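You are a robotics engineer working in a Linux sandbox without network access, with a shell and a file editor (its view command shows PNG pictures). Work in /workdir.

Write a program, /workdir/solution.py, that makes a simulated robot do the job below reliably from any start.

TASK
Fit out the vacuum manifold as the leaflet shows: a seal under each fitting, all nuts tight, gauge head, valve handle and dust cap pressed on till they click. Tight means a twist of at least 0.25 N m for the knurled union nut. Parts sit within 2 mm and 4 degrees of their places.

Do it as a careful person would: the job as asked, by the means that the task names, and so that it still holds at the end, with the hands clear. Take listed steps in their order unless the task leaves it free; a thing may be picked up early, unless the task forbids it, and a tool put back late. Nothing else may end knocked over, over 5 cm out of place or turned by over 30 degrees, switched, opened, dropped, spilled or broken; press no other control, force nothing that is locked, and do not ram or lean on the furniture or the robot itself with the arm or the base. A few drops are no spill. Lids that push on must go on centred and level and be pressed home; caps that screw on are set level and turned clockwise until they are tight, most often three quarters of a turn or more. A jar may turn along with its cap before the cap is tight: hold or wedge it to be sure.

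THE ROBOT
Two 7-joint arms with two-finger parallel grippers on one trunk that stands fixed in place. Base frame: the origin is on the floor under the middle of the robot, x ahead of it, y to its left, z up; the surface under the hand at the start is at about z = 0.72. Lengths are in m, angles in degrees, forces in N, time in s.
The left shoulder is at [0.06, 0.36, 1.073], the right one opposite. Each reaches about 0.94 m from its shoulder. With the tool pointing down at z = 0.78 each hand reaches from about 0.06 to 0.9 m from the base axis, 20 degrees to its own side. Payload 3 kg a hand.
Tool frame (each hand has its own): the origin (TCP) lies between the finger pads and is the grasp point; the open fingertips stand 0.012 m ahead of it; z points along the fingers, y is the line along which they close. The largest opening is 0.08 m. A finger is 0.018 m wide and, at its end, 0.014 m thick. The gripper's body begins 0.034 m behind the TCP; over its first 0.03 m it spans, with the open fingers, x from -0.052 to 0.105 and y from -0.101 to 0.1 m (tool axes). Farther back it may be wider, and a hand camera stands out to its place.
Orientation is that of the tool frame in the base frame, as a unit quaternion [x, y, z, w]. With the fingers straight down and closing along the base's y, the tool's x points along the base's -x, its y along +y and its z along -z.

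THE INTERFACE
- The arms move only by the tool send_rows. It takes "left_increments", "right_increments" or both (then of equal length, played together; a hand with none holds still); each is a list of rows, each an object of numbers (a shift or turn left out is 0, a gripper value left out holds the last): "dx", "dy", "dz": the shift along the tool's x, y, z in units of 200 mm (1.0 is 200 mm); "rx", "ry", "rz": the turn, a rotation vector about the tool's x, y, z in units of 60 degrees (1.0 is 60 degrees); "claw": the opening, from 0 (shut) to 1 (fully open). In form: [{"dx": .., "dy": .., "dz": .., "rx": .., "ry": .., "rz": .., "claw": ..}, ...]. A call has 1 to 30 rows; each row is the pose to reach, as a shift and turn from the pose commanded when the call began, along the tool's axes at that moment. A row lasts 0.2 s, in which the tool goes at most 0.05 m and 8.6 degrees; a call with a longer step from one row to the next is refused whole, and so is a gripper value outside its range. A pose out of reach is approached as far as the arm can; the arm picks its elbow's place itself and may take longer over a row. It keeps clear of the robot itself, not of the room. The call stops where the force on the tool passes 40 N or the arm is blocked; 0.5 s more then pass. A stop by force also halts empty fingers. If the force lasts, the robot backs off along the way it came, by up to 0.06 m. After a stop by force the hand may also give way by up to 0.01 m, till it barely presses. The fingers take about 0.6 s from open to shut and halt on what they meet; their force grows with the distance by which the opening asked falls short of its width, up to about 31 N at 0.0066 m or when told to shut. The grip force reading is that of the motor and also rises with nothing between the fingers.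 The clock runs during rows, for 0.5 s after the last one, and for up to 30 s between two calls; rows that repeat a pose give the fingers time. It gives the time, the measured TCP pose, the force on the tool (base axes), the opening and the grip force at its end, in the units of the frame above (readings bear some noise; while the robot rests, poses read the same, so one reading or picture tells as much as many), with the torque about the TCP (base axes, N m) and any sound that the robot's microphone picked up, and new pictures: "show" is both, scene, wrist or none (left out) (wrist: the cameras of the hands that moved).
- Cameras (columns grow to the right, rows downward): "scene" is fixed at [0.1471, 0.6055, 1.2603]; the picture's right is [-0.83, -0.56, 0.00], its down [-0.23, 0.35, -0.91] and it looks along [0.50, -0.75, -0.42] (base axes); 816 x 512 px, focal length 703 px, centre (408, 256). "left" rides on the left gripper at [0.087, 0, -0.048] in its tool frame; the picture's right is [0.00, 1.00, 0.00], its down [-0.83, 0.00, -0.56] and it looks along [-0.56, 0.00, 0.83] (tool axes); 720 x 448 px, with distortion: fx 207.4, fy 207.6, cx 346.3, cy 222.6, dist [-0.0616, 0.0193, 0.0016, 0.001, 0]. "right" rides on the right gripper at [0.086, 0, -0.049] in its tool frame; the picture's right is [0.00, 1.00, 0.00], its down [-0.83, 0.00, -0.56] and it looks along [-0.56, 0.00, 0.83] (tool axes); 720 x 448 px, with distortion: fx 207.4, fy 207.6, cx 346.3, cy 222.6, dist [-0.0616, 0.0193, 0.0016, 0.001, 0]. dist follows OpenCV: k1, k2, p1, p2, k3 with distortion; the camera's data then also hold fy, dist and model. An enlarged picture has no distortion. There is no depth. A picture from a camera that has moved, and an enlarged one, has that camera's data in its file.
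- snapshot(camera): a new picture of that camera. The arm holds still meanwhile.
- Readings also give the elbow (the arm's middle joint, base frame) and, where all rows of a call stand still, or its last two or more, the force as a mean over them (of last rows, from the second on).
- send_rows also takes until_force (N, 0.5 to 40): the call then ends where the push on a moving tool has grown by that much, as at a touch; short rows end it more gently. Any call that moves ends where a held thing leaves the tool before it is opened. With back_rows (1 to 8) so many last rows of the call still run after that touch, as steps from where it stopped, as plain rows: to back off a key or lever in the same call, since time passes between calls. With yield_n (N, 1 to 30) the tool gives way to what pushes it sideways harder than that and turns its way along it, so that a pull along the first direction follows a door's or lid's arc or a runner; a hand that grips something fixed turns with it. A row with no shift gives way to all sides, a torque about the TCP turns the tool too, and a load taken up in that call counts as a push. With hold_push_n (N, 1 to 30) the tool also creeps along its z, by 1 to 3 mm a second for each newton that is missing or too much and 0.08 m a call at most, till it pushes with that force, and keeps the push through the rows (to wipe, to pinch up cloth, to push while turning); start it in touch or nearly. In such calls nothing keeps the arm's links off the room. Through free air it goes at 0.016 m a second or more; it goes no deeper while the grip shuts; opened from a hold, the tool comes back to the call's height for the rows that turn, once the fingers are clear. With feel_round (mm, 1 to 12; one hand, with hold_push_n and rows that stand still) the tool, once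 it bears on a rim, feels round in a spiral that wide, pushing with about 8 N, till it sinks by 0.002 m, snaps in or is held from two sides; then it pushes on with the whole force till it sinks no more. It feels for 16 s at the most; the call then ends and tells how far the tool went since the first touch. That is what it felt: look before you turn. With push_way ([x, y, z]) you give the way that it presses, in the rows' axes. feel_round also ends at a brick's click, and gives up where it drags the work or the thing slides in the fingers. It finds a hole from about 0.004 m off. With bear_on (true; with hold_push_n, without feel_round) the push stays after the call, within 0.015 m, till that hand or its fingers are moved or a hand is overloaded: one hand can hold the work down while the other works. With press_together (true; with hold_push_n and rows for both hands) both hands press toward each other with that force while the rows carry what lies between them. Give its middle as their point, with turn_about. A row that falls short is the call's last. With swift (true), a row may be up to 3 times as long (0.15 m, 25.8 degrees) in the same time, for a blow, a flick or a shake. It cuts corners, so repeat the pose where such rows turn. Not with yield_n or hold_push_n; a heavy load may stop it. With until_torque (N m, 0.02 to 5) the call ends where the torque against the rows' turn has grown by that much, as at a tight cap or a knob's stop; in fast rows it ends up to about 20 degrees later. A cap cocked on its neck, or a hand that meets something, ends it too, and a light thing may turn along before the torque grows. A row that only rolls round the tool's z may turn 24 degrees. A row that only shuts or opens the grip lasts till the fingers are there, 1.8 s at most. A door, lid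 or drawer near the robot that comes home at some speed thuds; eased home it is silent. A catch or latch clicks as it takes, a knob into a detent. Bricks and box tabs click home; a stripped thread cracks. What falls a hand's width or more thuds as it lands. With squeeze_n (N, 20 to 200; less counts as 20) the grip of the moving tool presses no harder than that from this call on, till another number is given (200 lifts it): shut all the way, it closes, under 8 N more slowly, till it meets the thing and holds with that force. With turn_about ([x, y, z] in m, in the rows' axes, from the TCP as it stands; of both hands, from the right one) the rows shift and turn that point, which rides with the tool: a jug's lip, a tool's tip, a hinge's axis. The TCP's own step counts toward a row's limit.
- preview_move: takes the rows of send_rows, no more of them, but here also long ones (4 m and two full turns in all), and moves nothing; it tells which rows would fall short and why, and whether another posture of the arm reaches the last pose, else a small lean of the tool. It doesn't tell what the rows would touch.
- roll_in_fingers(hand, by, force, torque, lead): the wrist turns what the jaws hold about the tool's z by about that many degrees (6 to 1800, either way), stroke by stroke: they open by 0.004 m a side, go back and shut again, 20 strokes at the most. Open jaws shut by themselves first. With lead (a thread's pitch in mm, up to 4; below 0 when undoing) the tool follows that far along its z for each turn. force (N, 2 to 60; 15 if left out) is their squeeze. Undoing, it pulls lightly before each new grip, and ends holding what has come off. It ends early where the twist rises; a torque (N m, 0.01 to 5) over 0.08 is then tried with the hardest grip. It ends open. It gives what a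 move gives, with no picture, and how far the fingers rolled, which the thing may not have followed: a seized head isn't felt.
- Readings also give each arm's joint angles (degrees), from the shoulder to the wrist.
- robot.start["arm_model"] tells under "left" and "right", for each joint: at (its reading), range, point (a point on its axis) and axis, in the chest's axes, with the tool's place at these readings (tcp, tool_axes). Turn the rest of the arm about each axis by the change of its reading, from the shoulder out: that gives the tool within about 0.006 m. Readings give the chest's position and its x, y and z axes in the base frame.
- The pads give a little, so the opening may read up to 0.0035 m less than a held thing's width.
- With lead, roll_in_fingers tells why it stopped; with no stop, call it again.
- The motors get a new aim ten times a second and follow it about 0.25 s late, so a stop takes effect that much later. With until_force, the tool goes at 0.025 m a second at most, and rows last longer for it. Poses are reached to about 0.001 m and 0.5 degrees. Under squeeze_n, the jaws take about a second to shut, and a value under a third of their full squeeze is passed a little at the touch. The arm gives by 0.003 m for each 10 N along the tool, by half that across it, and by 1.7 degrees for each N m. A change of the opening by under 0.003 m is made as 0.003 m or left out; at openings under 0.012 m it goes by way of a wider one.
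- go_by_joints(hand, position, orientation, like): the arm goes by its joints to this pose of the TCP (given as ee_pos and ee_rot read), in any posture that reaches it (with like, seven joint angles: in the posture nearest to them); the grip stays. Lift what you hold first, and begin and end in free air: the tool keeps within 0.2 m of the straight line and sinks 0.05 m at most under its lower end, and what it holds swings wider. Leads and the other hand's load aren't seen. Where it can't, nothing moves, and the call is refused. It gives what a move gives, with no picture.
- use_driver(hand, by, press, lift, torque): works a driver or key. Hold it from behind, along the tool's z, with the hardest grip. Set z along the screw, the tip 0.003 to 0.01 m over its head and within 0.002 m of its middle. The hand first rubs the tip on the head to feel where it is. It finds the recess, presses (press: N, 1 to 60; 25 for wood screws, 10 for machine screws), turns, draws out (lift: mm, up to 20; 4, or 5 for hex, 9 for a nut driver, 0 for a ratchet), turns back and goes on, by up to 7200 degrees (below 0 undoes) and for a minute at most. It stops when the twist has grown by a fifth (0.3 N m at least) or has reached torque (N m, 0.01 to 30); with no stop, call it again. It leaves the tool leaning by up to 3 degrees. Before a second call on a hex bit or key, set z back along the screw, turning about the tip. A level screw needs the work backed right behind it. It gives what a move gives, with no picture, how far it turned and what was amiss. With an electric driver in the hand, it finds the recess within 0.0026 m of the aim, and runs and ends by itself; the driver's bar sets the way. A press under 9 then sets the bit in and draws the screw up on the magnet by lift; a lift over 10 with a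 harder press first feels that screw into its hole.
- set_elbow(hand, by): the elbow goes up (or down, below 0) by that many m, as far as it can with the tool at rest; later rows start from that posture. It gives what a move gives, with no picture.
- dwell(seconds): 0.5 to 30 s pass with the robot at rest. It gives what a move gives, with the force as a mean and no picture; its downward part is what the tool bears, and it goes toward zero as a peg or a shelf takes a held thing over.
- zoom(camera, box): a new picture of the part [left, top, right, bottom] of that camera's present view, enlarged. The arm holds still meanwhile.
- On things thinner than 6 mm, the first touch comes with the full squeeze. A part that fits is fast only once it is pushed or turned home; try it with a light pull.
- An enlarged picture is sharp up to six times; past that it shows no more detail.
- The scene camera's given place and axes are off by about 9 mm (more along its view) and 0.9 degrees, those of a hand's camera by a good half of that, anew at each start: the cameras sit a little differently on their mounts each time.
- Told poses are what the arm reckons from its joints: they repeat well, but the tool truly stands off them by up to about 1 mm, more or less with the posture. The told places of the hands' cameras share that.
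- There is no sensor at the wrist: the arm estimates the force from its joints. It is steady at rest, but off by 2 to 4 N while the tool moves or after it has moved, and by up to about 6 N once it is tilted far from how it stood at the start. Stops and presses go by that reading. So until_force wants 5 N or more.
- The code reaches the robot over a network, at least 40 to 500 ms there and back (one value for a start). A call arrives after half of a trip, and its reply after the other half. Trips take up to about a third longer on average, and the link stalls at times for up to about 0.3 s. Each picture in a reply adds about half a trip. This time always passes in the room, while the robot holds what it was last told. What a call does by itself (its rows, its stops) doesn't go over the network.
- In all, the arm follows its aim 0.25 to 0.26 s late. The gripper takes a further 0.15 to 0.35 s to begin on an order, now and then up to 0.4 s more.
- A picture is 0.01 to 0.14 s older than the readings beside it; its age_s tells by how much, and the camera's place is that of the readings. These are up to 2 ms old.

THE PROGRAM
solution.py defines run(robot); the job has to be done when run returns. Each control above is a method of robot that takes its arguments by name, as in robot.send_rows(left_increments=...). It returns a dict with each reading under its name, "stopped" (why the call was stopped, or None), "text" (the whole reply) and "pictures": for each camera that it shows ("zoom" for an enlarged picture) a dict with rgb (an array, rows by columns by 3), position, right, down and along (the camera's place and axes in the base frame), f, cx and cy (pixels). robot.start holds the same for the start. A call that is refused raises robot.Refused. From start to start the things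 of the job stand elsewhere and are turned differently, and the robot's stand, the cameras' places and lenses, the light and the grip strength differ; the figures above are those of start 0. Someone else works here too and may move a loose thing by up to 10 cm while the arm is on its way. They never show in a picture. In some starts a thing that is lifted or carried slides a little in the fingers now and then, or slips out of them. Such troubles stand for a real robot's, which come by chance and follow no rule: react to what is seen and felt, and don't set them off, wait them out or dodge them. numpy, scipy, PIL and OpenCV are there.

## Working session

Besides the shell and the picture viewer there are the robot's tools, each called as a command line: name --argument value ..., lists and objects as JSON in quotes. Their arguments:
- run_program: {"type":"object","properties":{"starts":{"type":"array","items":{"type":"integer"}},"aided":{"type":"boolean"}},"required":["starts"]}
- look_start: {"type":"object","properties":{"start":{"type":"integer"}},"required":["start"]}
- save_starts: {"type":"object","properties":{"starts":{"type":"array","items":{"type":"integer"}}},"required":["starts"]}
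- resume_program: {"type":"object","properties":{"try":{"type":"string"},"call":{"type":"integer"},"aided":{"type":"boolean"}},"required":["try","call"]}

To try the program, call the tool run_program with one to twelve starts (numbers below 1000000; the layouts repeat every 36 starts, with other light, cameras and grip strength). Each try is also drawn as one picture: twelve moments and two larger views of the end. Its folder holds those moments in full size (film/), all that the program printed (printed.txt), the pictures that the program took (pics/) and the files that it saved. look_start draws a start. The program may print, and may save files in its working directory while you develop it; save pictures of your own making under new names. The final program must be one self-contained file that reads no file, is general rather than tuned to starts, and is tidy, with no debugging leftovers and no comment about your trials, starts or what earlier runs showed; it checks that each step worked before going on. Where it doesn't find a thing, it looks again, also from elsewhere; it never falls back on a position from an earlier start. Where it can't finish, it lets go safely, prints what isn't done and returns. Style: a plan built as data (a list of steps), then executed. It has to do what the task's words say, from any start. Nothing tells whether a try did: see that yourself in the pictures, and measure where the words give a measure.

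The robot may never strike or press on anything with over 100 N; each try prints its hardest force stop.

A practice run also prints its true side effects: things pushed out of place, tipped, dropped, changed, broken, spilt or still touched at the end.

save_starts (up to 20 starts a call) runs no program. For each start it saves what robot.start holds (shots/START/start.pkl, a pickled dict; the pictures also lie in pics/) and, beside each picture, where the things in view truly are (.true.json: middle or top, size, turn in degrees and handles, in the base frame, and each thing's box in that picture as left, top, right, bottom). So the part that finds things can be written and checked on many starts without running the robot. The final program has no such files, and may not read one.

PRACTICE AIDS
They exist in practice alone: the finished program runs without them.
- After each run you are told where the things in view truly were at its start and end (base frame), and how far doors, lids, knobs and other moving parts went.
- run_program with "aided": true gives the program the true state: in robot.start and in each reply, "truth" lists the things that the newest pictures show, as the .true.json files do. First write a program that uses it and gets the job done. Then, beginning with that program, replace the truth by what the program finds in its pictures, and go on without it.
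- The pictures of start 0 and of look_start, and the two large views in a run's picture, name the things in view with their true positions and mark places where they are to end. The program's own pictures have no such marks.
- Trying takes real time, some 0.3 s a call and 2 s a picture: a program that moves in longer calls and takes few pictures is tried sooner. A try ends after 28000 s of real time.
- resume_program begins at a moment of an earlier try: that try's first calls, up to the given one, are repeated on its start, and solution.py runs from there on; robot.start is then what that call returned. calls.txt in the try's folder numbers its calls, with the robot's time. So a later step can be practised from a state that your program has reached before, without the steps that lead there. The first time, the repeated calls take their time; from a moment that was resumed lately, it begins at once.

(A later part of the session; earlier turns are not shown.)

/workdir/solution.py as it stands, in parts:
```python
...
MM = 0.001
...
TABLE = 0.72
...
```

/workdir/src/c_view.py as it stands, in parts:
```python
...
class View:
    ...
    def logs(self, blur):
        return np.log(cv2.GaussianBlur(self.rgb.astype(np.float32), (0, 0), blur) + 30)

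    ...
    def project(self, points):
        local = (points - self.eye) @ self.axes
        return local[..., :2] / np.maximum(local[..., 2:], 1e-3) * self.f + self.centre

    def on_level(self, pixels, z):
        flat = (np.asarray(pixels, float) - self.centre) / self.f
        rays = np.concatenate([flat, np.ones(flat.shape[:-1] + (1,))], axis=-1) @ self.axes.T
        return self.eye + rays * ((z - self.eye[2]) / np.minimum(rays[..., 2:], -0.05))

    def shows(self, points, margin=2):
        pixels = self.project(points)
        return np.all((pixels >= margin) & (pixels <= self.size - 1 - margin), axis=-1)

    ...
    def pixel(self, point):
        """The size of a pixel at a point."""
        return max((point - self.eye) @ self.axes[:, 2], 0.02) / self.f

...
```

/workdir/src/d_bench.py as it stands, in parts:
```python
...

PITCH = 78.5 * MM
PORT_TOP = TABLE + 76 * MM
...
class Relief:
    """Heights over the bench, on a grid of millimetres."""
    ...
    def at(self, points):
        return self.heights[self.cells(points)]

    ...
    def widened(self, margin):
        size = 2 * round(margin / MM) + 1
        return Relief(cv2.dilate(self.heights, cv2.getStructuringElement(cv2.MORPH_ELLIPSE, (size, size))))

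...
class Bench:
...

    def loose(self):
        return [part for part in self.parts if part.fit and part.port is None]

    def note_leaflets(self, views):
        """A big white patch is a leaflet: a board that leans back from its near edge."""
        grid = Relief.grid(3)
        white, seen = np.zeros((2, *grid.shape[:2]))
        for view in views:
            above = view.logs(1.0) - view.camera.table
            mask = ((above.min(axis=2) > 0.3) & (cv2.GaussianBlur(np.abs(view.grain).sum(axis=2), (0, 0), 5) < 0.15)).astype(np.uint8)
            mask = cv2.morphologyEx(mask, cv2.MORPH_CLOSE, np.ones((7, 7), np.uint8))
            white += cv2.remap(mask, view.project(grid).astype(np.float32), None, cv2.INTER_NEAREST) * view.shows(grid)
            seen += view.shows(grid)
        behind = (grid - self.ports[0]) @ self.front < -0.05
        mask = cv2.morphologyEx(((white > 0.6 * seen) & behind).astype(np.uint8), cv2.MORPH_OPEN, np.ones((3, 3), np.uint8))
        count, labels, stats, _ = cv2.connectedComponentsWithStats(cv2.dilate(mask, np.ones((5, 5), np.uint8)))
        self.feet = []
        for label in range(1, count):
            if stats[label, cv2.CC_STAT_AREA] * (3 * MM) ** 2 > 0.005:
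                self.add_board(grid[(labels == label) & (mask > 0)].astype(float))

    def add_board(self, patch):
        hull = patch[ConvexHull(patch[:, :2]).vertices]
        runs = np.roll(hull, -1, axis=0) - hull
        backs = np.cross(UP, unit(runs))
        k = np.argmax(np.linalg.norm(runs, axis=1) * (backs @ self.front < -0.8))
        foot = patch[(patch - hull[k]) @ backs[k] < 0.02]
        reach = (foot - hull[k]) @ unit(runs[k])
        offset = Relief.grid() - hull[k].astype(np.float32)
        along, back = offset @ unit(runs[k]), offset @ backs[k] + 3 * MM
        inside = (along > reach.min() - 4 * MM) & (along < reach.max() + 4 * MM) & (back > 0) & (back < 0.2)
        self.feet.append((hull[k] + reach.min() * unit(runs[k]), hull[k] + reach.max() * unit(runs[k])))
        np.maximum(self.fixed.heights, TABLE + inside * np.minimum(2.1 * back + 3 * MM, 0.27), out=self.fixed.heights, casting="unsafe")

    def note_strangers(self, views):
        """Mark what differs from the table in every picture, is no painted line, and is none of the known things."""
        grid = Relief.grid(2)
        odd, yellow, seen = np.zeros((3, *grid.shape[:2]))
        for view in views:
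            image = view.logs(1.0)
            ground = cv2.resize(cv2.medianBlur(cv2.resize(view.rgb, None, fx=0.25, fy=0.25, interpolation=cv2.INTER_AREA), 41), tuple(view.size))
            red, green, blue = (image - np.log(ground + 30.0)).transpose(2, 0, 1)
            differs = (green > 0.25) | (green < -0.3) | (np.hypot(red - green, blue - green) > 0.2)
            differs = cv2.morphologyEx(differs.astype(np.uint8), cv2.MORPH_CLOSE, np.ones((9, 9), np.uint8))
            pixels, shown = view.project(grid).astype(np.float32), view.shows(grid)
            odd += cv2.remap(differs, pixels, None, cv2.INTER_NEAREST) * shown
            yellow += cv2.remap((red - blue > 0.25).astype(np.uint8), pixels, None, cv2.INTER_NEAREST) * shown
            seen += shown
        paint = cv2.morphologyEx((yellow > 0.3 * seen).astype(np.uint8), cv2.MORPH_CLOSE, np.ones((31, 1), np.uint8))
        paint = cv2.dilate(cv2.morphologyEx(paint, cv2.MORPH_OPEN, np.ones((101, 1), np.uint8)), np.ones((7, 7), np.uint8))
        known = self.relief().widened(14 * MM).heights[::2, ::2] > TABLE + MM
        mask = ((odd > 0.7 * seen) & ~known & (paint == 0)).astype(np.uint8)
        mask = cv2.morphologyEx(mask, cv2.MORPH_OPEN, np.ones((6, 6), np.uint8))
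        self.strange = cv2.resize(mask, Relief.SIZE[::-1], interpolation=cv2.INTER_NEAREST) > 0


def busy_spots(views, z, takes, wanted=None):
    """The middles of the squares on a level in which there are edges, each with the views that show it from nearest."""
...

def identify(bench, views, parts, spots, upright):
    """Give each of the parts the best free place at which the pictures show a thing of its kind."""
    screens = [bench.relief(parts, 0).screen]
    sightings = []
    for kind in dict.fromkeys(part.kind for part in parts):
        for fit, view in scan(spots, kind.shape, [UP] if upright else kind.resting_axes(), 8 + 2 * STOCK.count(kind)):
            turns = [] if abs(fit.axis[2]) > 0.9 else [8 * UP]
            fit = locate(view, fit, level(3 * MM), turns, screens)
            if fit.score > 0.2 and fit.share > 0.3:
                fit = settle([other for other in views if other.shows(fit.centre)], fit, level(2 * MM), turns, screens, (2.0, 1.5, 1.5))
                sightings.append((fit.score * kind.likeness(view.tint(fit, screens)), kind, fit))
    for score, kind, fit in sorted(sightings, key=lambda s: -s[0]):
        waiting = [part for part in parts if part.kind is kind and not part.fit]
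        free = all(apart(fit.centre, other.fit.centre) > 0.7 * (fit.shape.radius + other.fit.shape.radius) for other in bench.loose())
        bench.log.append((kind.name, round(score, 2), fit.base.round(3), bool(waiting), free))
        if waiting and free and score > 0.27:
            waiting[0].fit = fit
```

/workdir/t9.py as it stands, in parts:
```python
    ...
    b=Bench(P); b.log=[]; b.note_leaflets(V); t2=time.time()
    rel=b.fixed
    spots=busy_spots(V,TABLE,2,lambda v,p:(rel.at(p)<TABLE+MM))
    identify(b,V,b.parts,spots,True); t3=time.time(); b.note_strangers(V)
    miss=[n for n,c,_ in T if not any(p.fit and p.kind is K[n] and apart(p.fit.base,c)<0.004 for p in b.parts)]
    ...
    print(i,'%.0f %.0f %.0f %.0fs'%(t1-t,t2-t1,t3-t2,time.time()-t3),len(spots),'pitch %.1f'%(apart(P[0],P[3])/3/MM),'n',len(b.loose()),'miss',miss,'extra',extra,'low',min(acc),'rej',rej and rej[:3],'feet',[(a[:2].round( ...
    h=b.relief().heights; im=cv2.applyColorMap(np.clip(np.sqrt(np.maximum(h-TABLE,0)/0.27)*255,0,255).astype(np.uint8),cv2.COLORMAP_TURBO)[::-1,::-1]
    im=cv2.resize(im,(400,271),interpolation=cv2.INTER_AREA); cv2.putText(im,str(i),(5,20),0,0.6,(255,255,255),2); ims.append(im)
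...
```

```bash
cd /workdir && python3 - <<'E'
s=open('src/d_bench.py').read()
s=s.replace("mask = ((above.min(axis=2) > 0.3) & (cv2.GaussianBlur(np.abs(view.grain).sum(axis=2), (0, 0), 5) < 0.15)).astype(np.uint8)\n            mask = cv2.morphologyEx(mask, cv2.MORPH_CLOSE,","mask = cv2.morphologyEx((above.min(axis=2) > 0.3).astype(np.uint8), cv2.MORPH_CLOSE,")
s=s.replace("PITCH = 78.5 * MM","PITCH = 78 * MM")
open('src/d_bench.py','w').write(s)
E
python3 t9.py 0 1 3 11 21 22 30 5 | cut -c1-250
```

```text
0 1 1 15 1s 482 pitch 78.2 n 15 miss [] extra [] low 0.39 rej ('sensor tube', 0.14, array([0.661, 0.281, 0.72 ])) feet [([0.88, 0.47], 0.07), ([0.92, 0.07], 0.41)]
1 2 1 19 1s 523 pitch 78.2 n 15 miss [] extra [] low 0.45 rej None feet [([0.83, 0.04], 0.41)]
3 1 1 15 1s 476 pitch 78.1 n 15 miss [] extra [] low 0.43 rej ('seal', 0.32, array([0.669, 0.392, 0.72 ])) feet [([0.85, -0.02], 0.42), ([0.88, 0.48], 0.18)]
5 1 1 14 1s 537 pitch 78.3 n 15 miss [] extra [] low 0.36 rej ('seal', 0.12, array([0.674, 0.331, 0.72 ])) feet [([0.83, 0.03], 0.41)]
11 1 1 15 1s 542 pitch 78.4 n 15 miss [] extra [] low 0.39 rej ('seal', 0.16, array([0.575, 0.392, 0.72 ])) feet [([0.87, 0.47], 0.18), ([0.83, -0.02], 0.42)]
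21 1 1 15 1s 518 pitch 78.1 n 15 miss [] extra [] low 0.34 rej None feet [([0.81, 0.07], 0.41)]
22 1 1 14 1s 520 pitch 77.8 n 15 miss [] extra [] low 0.46 rej None feet [([0.79, 0.04], 0.42)]
30 1 1 16 1s 469 pitch 77.8 n 14 miss ['handle'] extra [] low 0.45 rej ('gauge head', 0.15, array([0.787, 0.084, 0.72 ])) feet [([0.88, 0.46], 0.06), ([0.92, 0.08], 0.41)]
```

View /workdir/v/a.png

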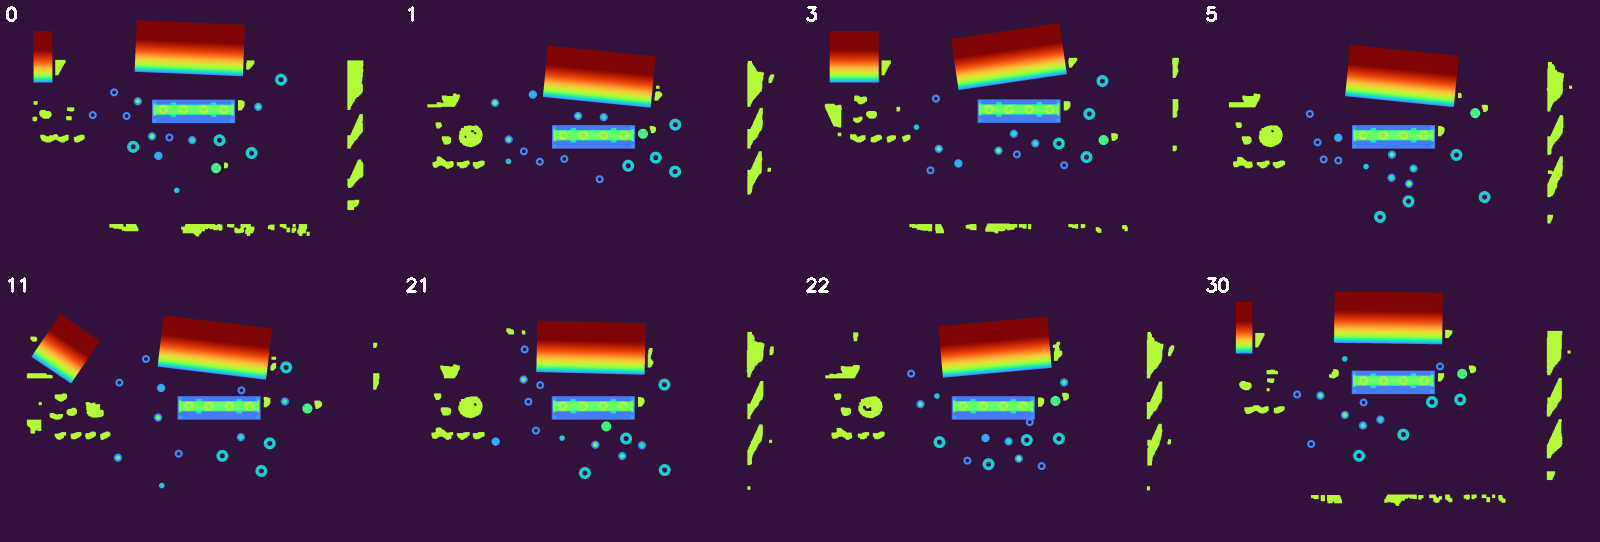

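```bash
cd /workdir && python3 - <<'E'
s=open('src/d_bench.py').read()
a=s.index("    def note_strangers"); b=s.index("        paint = cv2.morphologyEx((yellow")
s=s[:a]+'''    def note_strangers(self, views):
        """Mark what has crisp edges in the pictures, is no painted line, and is none of the known things."""
        grid = Relief.grid(2)
        odd, yellow, seen = np.zeros((3, *grid.shape[:2]))
        for view in views:
            crisp = cv2.morphologyEx((np.linalg.norm(view.grain, axis=2) > 0.7).astype(np.uint8), cv2.MORPH_CLOSE, np.ones((13, 13), np.uint8))
            _, labels, stats, _ = cv2.connectedComponentsWithStats(1 - crisp, connectivity=4)
            filled = (labels == 0) | (stats[labels, cv2.CC_STAT_AREA] * view.pixel(view.on_level(view.size / 2, TABLE)) ** 2 < 0.008)
            red, _, blue = (view.logs(1.0) - view.camera.table).transpose(2, 0, 1)
            pixels, shown = view.project(grid).astype(np.float32), view.shows(grid)
            odd += cv2.remap(filled.astype(np.uint8), pixels, None, cv2.INTER_NEAREST) * shown
            yellow += cv2.remap((red - blue > 0.25).astype(np.uint8), pixels, None, cv2.INTER_NEAREST) * shown
            seen += shown
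'''+s[b:]
s=s.replace("(backs @ self.front < -0.8)","(backs @ self.front < -0.94)").replace("(odd > 0.7 * seen)","(odd > 0.6 * seen)")
s=s.replace('''    def loose(self):''','''    def missing(self):
        return [part for part in self.parts if not part.fit]

    def loose(self):''')
s=s.replace('''def identify(bench, views, parts, spots, upright):
    """Give each of the parts the best free place at which the pictures show a thing of its kind."""
    screens = [bench.relief(parts, 0).screen]
''','''def identify(bench, views, parts, upright):
    """Give each of the parts the best free place at which the pictures show a thing of its kind."""
    relief = bench.relief(strange=0)
    screens, known = [relief.screen], relief.widened(3 * MM)

    def unexplained(view, points):
        rays = [view.on_level(view.edges, TABLE + height * MM) for height in range(0, 140, 6)]
        return ~np.any([known.at(ray) > ray[:, 2] + MM for ray in rays], axis=0)

    spots = busy_spots(views, TABLE, 2, unexplained)
''')
open('src/d_bench.py','w').write(s)
s=open('t9.py').read()
s=s.replace('''    rel=b.fixed
    spots=busy_spots(V,TABLE,2,lambda v,p:(rel.at(p)<TABLE+MM))
    identify(b,V,b.parts,spots,True);''','''    identify(b,V,b.parts,True); spots=b.missing()
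    if spots: identify(b,V,b.missing(),True)
   ''').replace("    t3=","    t3=").replace("\n    t3=time","\n    t3=time")
s=s.replace("    h=b.relief()","    b.fixed0=None; pickle.dump(dict(P=P,fixed=b.fixed.heights.astype(np.float32),strange=b.strange,parts=[(p.kind.name,p.fit.base,p.fit.axis) for p in b.parts if p.fit]),open(f'v/bench{i}.pkl','wb'))\n    h=b.relief()")
open('t9.py','w').write(s)
E
python3 t9.py | cut -c1-200
```

```text
0 1 1 18 1s 0 pitch 78.2 n 15 miss [] extra [] low 0.39 rej ('sensor tube', 0.14, array([0.661, 0.281, 0.72 ])) feet [([0.88, 0.47], 0.07), ([0.92, 0.07], 0.41)]
1 2 1 20 1s 0 pitch 78.2 n 15 miss [] extra [] low 0.45 rej None feet [([0.83, 0.04], 0.41)]
2 2 1 18 1s 0 pitch 77.6 n 15 miss [] extra [] low 0.48 rej ('seal', 0.15, array([0.675, 0.331, 0.72 ])) feet [([0.81, -0.02], 0.41)]
3 2 1 17 1s 0 pitch 78.1 n 15 miss [] extra [] low 0.43 rej ('seal', 0.32, array([0.669, 0.392, 0.72 ])) feet [([0.85, -0.02], 0.42), ([0.88, 0.48], 0.18)]
4 1 1 17 1s 0 pitch 78.2 n 15 miss [] extra [] low 0.38 rej ('seal', 0.0, array([0.754, 0.425, 0.72 ])) feet [([0.89, 0.12], 0.41), ([0.88, 0.47], 0.07)]
5 1 1 17 1s 0 pitch 78.3 n 15 miss [] extra [] low 0.36 rej ('seal', 0.13, array([0.574, 0.318, 0.72 ])) feet [([0.83, 0.03], 0.41)]
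6 2 1 17 1s 0 pitch 77.9 n 15 miss [] extra [] low 0.49 rej ('seal', 0.16, array([0.576, 0.381, 0.72 ])) feet [([0.77, -0.03], 0.42)]
7 1 1 16 1s 0 pitch 78.2 n 15 miss [] extra [] low 0.35 rej ('seal', 0.26, array([0.613, 0.381, 0.72 ])) feet [([0.83, -0.84], 0.01), ([0.85, -0.05], 0.41)]
8 1 1 15 1s 0 pitch 77.8 n 15 miss [] extra [] low 0.4 rej None feet [([0.95, -0.2], 0.18)]
9 1 1 15 1s 0 pitch 78.0 n 15 miss [] extra [] low 0.36 rej None feet [([0.83, 0.08], 0.41)]
10 1 1 17 1s 0 pitch 77.9 n 15 miss [] extra [] low 0.37 rej None feet [([0.82, 0.08], 0.41)]
11 2 1 17 1s 0 pitch 78.4 n 15 miss [] extra [] low 0.39 rej ('seal', 0.16, array([0.575, 0.392, 0.72 ])) feet [([0.78, 0.36], 0.06), ([0.83, -0.02], 0.42)]
14 1 1 15 1s 0 pitch 78.4 n 15 miss [] extra [] low 0.37 rej None feet [([0.75, -0.05], 0.42)]
17 1 1 16 1s 0 pitch 78.0 n 15 miss [] extra [] low 0.39 rej ('seal', 0.0, array([0.755, 0.428, 0.72 ])) feet [([0.88, 0.11], 0.41), ([0.88, 0.46], 0.06)]
21 1 1 15 1s 0 pitch 78.1 n 15 miss [] extra [] low 0.34 rej None feet [([0.81, 0.07], 0.41)]
22 1 1 17 1s 0 pitch 77.8 n 15 miss [] extra [] low 0.46 rej ('seal', 0.13, array([0.575, 0.319, 0.72 ])) feet [([0.79, 0.04], 0.42)]
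23 2 1 16 1s 0 pitch 78.3 n 15 miss [] extra [] low 0.41 rej ('seal', 0.3, array([0.578, 0.394, 0.72 ])) feet [([0.78, -0.0], 0.41), ([0.78, 0.35], 0.05)]
24 2 1 16 1s 0 pitch 78.3 n 15 miss [] extra [] low 0.41 rej ('seal', 0.26, array([0.667, 0.391, 0.72 ])) feet [([0.88, 0.48], 0.18), ([0.94, -0.02], 0.41)]
30 1 1 18 1s 1 pitch 77.8 n 14 miss ['handle'] extra [] low 0.45 rej ('gauge head', 0.15, array([0.787, 0.084, 0.72 ])) feet [([0.88, 0.46], 0.06), ([0.92, 0.08], 0.41)]
31 1 1 18 1s 1 pitch 78.4 n 14 miss ['cap'] extra [] low 0.4 rej ('seal', 0.0, array([0.753, 0.425, 0.72 ])) feet [([0.88, 0.47], 0.07), ([0.91, 0.12], 0.41)]
34 2 1 18 1s 0 pitch 77.8 n 15 miss [] extra [] low 0.38 rej ('seal', 0.28, array([0.724, 0.38 , 0.72 ])) feet [([0.95, 0.1], 0.23)]
```

View /workdir/v/a.png

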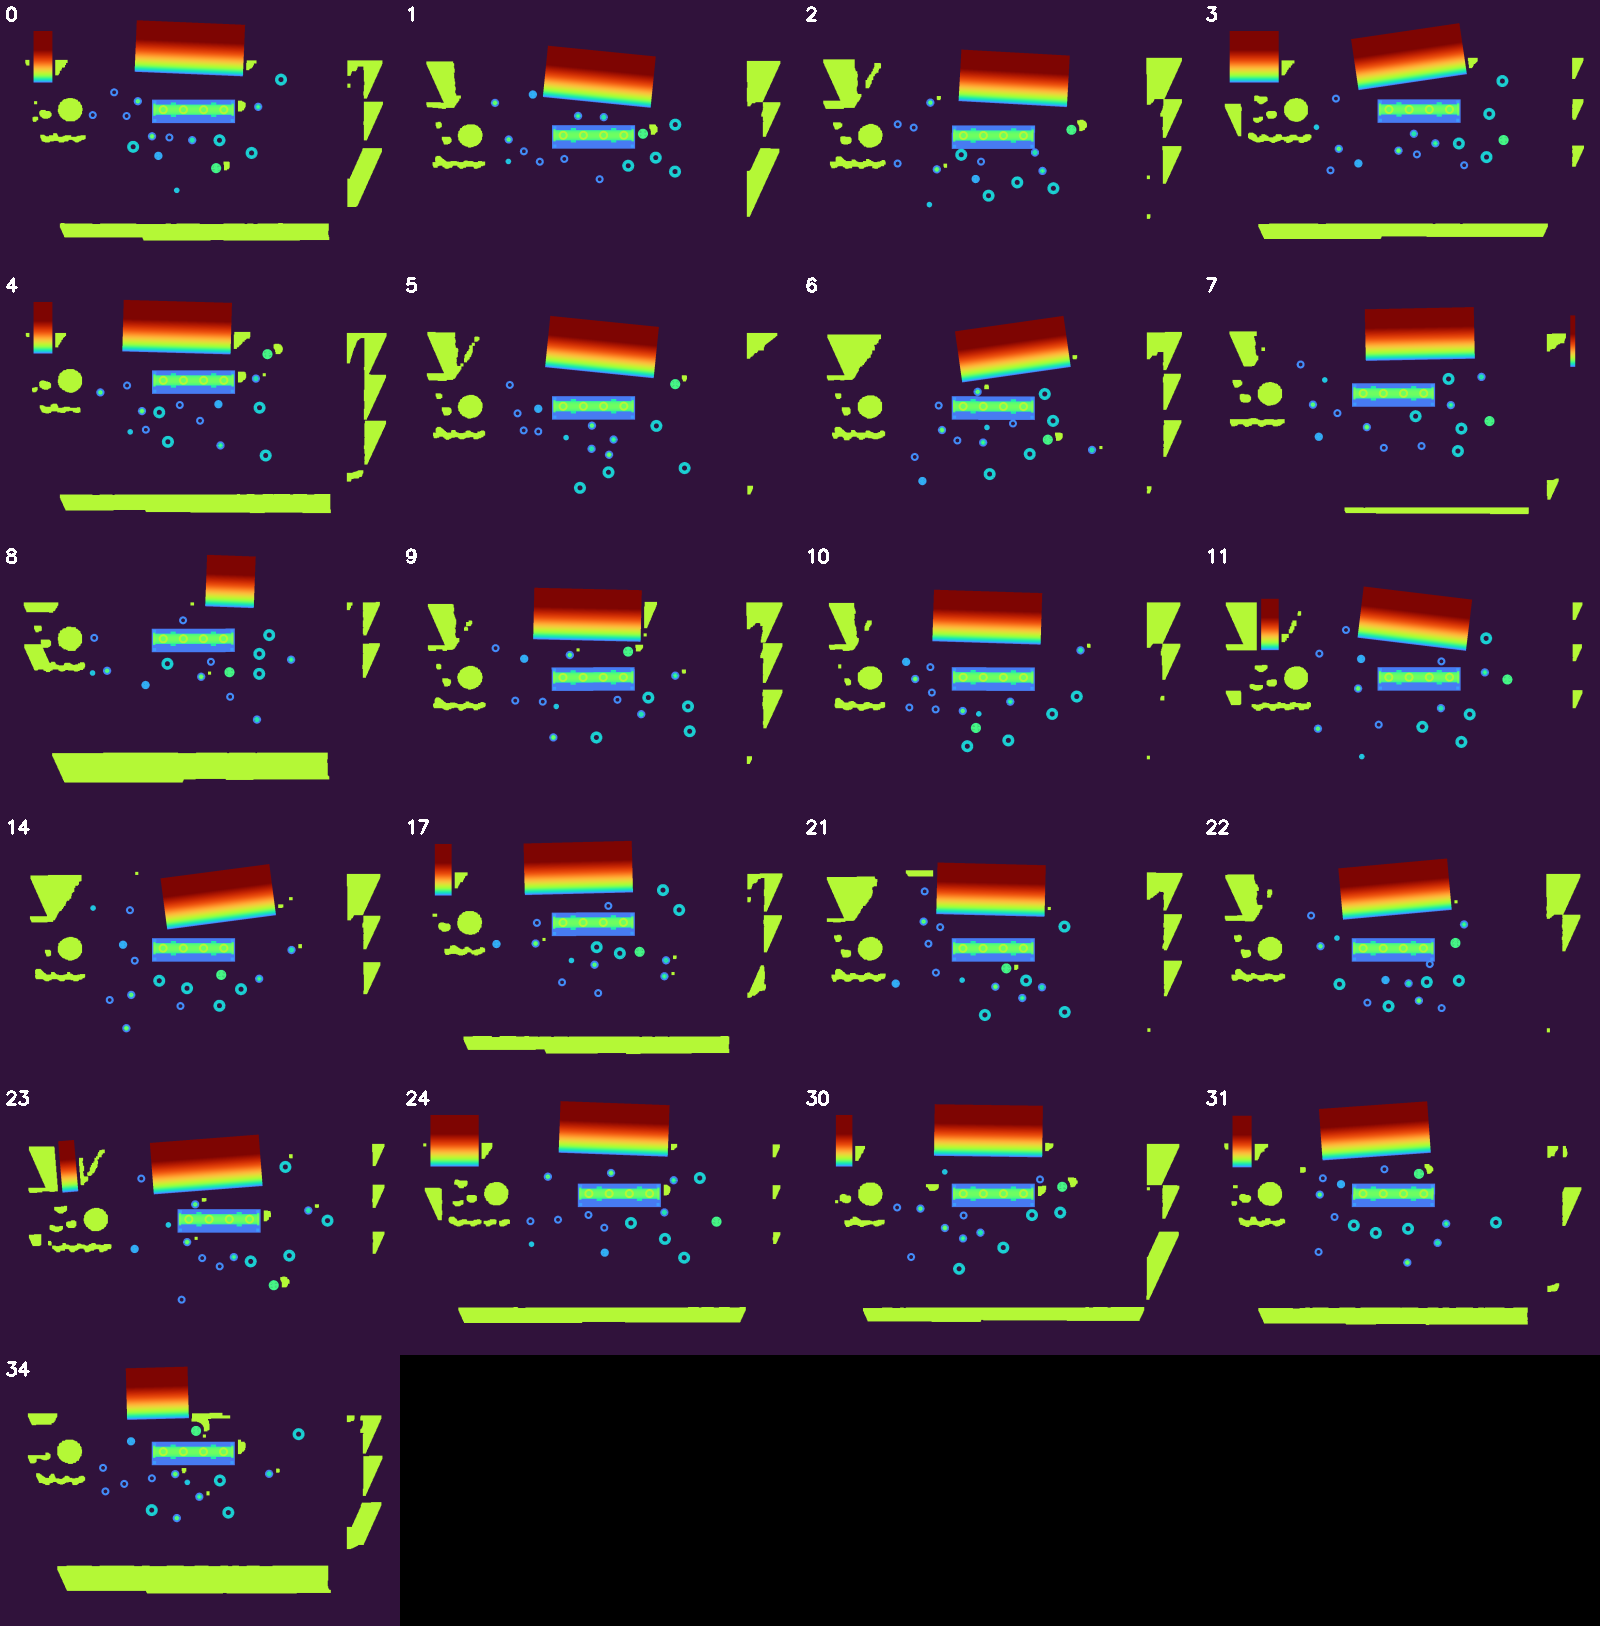

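```bash
cd /workdir; ls; ls src dev; wc -l src/*.py; cat src/a_head.py src/b_shape.py
```

```text
cal0.pkl
dev
grid.py
mounts.pkl
pics
runs
sheet.py
shots
solution.py
src
start0
t1.py
t2.py
t3.py
t4.py
t5.py
t6.py
t7.py
t8.py
t9.py
tab.py
truth.py
v
vis.py
dev:
base0.py
base1.py
e1.py
e10.py
e11.py
e2.py
e3.py
e4.py
e5.py
e6.py
e7.py
e8.py
e9.py

src:
a_head.py
b_shape.py
c_view.py
d_bench.py
   63 src/a_head.py
  151 src/b_shape.py
  195 src/c_view.py
  210 src/d_bench.py
  619 total
"""Fit out the vacuum manifold: four seals, four fittings, four union nuts and three push-on tops.

Every part is a turned shape, so it is found by laying its outline on the edges in the hand cameras' pictures.
Grasps and paths are checked against a height map of the bench. The job itself is the list that plan() returns.
"""
import copy
import itertools
from dataclasses import dataclass, field

import cv2
import numpy as np
from scipy.optimize import least_squares
from scipy.spatial import ConvexHull, cKDTree
from scipy.spatial.transform import Rotation

MM = 0.001
AHEAD, LEFT, UP = np.eye(3)
TABLE = 0.72


class Trouble(Exception):
    """Something did not go as planned; the step is taken up again from what can be seen."""


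def unit(v):
    v = np.asarray(v, float)
    return v / np.linalg.norm(v, axis=-1, keepdims=True)


def spin(vector):
    """The rotation matrix of a rotation vector given in degrees."""
    return Rotation.from_rotvec(vector, degrees=True).as_matrix()


def angle_between(a, b):
    return float(np.degrees(np.arctan2(np.linalg.norm(np.cross(a, b)), np.dot(a, b))))


def across(axis):
    """Two unit vectors square to the axis and to each other."""
    u = unit(np.cross(axis, LEFT if abs(axis[1]) < 0.8 else AHEAD))
    return u, np.cross(axis, u)


def bearing(degrees):
    """The level unit vector at that angle from straight ahead."""
    a = np.radians(degrees)
    return np.stack([np.cos(a), np.sin(a), np.zeros_like(a)], axis=-1)


def apart(a, b):
    """The distance between points as seen from above."""
    return np.linalg.norm((np.asarray(a) - np.asarray(b))[..., :2], axis=-1)


def lattice(*ways):
    """All shifts made of steps along some directions; each way is (direction, reach, step)."""
    shifts = np.zeros((1, 3))
    for direction, reach, step in ways:
        count = int(round(reach / step))
        shifts = (shifts[:, None] + np.arange(-count, count + 1)[:, None] * step * np.asarray(direction, float)).reshape(-1, 3)
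    return shifts


# ---------------------------------------------------------------- the parts' shapes

class Shape:
    """A turned body. Each section is a closed line of (radius, height) in mm; a third entry marks a crisp or a lobed rim."""

    CELL = 0.1 * MM

    def __init__(self, *sections):
        self.sections = sections
        lines = [np.array([p[:2] for p in section], float) * MM for section in sections]
        self.corners = np.vstack(lines)
        self.rims = [(p[0] * MM, p[1] * MM, p[2] == LOBED) for section in sections for p in section if len(p) > 2]
        self.radius, self.height = self.corners.max(axis=0)
        self.lowest = self.corners[:, 1].min()
        self.middle = (self.height + self.lowest) / 2
        self.phase = 0.0
        solid = np.zeros((np.array([self.height - self.lowest, self.radius]) / self.CELL).astype(int) + 3, np.uint8)
        for line in lines:
            cv2.fillPoly(solid, [np.round((line - [0, self.lowest]) / self.CELL + [0, 1]).astype(np.int32)], 1)
        self.solid = cv2.erode(solid, np.ones((3, 3), np.uint8)).astype(bool)
        sides = [(a, b) for line in lines for a, b in zip(line, np.roll(line, -1, axis=0))]
        self.walls = [(a, b) for a, b in sides if b[1] - a[1] > 2.5 * MM and min(a[0], b[0]) > 0]
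        rings = np.vstack([np.linspace(a, b, int(np.linalg.norm(b - a) / MM) + 2)[1:] for a, b in sides])
        self.skin = np.vstack([r * bearing(np.linspace(0, 360, int(2 * np.pi * r / MM) + 2)) + h * UP for r, h in rings])

    def under(self, other, height):
        """This shape with another one set on it at that height."""
        return Shape(*self.sections, *([(p[0], p[1] + height / MM, *p[2:]) for p in section] for section in other.sections))

    def variants(self, count):
        """The shape at several turns of its lobes, if it has any."""
        if not any(lobed for _, _, lobed in self.rims):
            return [self]
        shapes = [copy.copy(self) for _ in range(count)]
        for k, shape in enumerate(shapes):
            shape.phase = 2 * np.pi * k / count
        return shapes

    def surface(self, base, axis):
        return base + self.skin @ np.array([*across(axis), axis])

    def lift(self, axis):
        """How high the base is when the shape rests on a level surface with this axis."""
        return float(np.max(self.corners[:, 0] * np.hypot(axis[0], axis[1]) - self.corners[:, 1] * axis[2]))

    def hides(self, base, axis, points, eye):
        """Which of the points this body hides from the eye."""
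        ray = unit(eye - points)
        start = points - base
        reach = np.hypot(self.radius, self.height - self.middle)
        nearest = np.sum((self.middle * axis - start) * ray, axis=1)
        first = np.maximum(nearest - reach, 0.35 * MM)
        steps = first[:, None] + np.maximum(nearest + reach - first, 0)[:, None] * np.linspace(0, 1, 48) ** 1.5
        h = (start @ axis)[:, None] + steps * (ray @ axis)[:, None]
        squared = np.sum(start ** 2, axis=1)[:, None] + 2 * steps * np.sum(start * ray, axis=1)[:, None] + steps ** 2
        r = np.sqrt(np.maximum(squared - h * h, 0))
        row = np.clip((h - self.lowest) / self.CELL + 1.5, 0, self.solid.shape[0] - 1).astype(int)
        col = np.minimum(r / self.CELL + 0.5, self.solid.shape[1] - 1).astype(int)
        return self.solid[row, col].any(axis=1)

    def screen(self, base, axis):
        return lambda points, eye: self.hides(base, axis, points, eye)

    def outline(self, base, axis, eye, step):
        """Points about a step apart, with their tangents, along the rims and flanks that the eye sees."""
        u, v = across(axis)
        points, tangents = [], []
        for r, h, lobed in self.rims:
            a = np.linspace(0, 2 * np.pi, max(12, int(2 * np.pi * r / step)), endpoint=False)[:, None]
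            out, wave = np.cos(a) * u + np.sin(a) * v, LOBES * a + self.phase
            points.append(base + h * axis + (r + lobed * LOBE_RISE * (1 + np.cos(wave))) * out)
            tangents.append(unit(r * (np.cos(a) * v - np.sin(a) * u) - lobed * LOBE_RISE * LOBES * np.sin(wave) * out))
        rise = (eye - base) @ axis
        off = np.linalg.norm(eye - base - rise * axis) + 1e-9
        u = (eye - base - rise * axis) / off
        v = np.cross(axis, u)
        for (r0, h0), (r1, h1) in self.walls:
            cos = (r0 + (r1 - r0) / (h1 - h0) * (rise - h0)) / off
            if abs(cos) < 0.9:
                count = max(2, int((h1 - h0) / step))
                t = (np.arange(count)[:, None] + 0.5) / count
                for side in (-1, 1):
                    out = cos * u + side * np.sqrt(1 - cos * cos) * v
                    run = (r1 - r0) * out + (h1 - h0) * axis
                    points.append(base + r0 * out + h0 * axis + t * run)
                    tangents.append(np.tile(unit(run), (count, 1)))
        points, tangents = np.vstack(points), np.vstack(tangents)
        seen = ~self.hides(base, axis, points, eye)
        return points[seen], tangents[seen]


@dataclass(eq=False)
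class Kind:
    name: str
    shape: Shape
    tint: tuple       # log(red / green) and log(blue / green), against the table's
    width: float      # mm across, where the pads hold it
    holds: tuple      # mm over its base at which it may be held, the best first
    pad_floor: float  # mm over its base that the pads stay above
    lying: float      # degrees that its axis leans when it lies on its side

    def likeness(self, tint):
        """How well a tint, paler or deeper, matches this kind's."""
        own, seen = np.subtract(self.tint, GREY), np.subtract(tint, GREY)
        depth = np.clip(seen @ own / (own @ own + 1e-9), 0.35, 1.8)
        return float(np.exp(-np.sum((seen - depth * own) ** 2) / (0.12 + 0.15 * depth * np.linalg.norm(own)) ** 2))

    def resting_axes(self):
        """Upright, upside down, and on its side in many directions."""
        lean = np.radians(self.lying)
        return [UP, -UP, *(np.sin(lean) * bearing(np.arange(0, 360, 15.0)) + np.cos(lean) * UP)]


RIM, LOBED = "rim", "lobed"
GREY = (0.08, 0.045)
LOBES, LOBE_RISE = 8, 1.1 * MM
FLANGE = [(0, 4.5), (10.5, 4.5), (10.5, 0.8, RIM), (11.3, 0, RIM), (15, 0), (15.5, 0.5, RIM), (15.5, 6.4, RIM), (15, 7, RIM)]
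PORT = Shape([(10.35, -14), (16, -14), (16, -12.5), (17, -11.75, RIM), (17, -1.4, RIM), (16.1, -0.5, RIM), (15.55, 0, RIM),
              (11.3, 0, RIM), (10.35, -1.1, RIM)])
SEAL = Kind("seal", Shape([
    (7.95, 0.5), (8.4, 0), (9.25, 0), (10.05, 1, RIM), (10.05, 4), (13.35, 4), (15.05, 6, RIM), (13.35, 8, RIM), (10.05, 8, RIM),
    (10.05, 11, RIM), (9.25, 12, RIM), (8.4, 12), (7.95, 11.5, RIM)]), GREY, 30, (6,), 1, 90)
SENSOR = Kind("sensor tube", Shape(FLANGE + [
    (9.5, 7, RIM), (9.5, 39, RIM), (8.5, 40, RIM), (6, 40.5, RIM), (6, 53, RIM), (5, 54, RIM), (0, 54)]),
    GREY, 19, (27, 21, 33), 9.5, 79.6)
VALVE = Kind("vent valve", Shape(FLANGE + [
    (9.5, 7, RIM), (9.5, 31, RIM), (8.5, 32, RIM), (4, 32.4, RIM), (4, 47, RIM), (3, 48, RIM), (0, 48)]),
    (0.25, -0.4), 19, (23, 19, 27), 9.5, 74.2)
BARB = Kind("hose barb", Shape(FLANGE + [
    (9.5, 7, RIM), (9.5, 23, RIM), (8.5, 24, RIM), (6.9, 24.3, RIM), (5.9, 30), (6.9, 30.3, RIM), (5.9, 36), (6.9, 36.3, RIM),
    (5.9, 42), (6.9, 42.3, RIM), (5.9, 48), (6.9, 48.3, RIM), (5.8, 54, RIM), (4.25, 54, RIM), (4.25, 44), (0, 44)]),
    (0.5, -0.21), 19, (19,), 9.5, 78.5)
STUB = Kind("blanking stub", Shape(FLANGE + [
    (8.5, 7, RIM), (8.5, 16), (9.3, 16), (9.3, 33.5), (8.4, 33.5, RIM), (7.85, 34, RIM), (0, 34)]),
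    (-0.25, 0.45), 19, (24, 20, 29), 9.5, 77)
NUT = Kind("union nut", Shape([
    (18.5, 0, RIM), (21.4, 0), (22, 0.6, RIM), (22, 2), (22.7, 2), (22.7, 20.5), (22, 20.5), (22, 21.75, RIM), (20.95, 22.8, RIM),
    (11.1, 22.8, RIM), (10.15, 21.85, RIM), (10.15, 19.6, RIM), (18.5, 19)]), GREY, 45.5, (12, 16, 19), 2, 90)
HEAD = Kind("gauge head", Shape([
    (0, 13), (6.3, 13), (6.3, 0, RIM), (18.6, 0), (19, 0.35, RIM), (19, 13.1, RIM), (18.6, 14), (19, 14.75, RIM), (19, 38.6, RIM),
    (18, 39.8, RIM), (17.55, 40.5), (17.55, 42.15, RIM), (16.05, 43.7, RIM), (3.05, 44, RIM), (2.45, 44.8, RIM), (0, 44.8)]),
    (-0.19, -0.16), 38, (26, 20, 34), 2, 90)
HANDLE = Kind("valve handle", Shape([
    (0, 11), (4.2, 11), (4.2, 0, RIM), (9, 0, RIM), (9, 3), (15.5, 3, LOBED), (15.5, 5), (15.5, 7), (15.5, 9), (15.5, 11), (15.5, 13),
    (15.5, 13.5, LOBED), (15.4, 14, RIM), (8.5, 14, RIM), (8, 15, RIM), (0, 15)]), GREY, 35.5, (8.5, 11), 1.5, 90)
CAP = Kind("dust cap", Shape([
    (0, 16), (7, 16), (7, 0, RIM), (9.7, 0), (10.3, 0.65, RIM), (10.3, 16, RIM), (10, 17), (10.3, 18), (10.3, 18.75, RIM),
    (9.05, 20, RIM), (0, 20)]), (0.72, 0.02), 20.6, (11, 15), 2, 90)
STOCK = 4 * [SEAL, NUT] + [SENSOR, VALVE, BARB, STUB, HEAD, HANDLE, CAP]
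```

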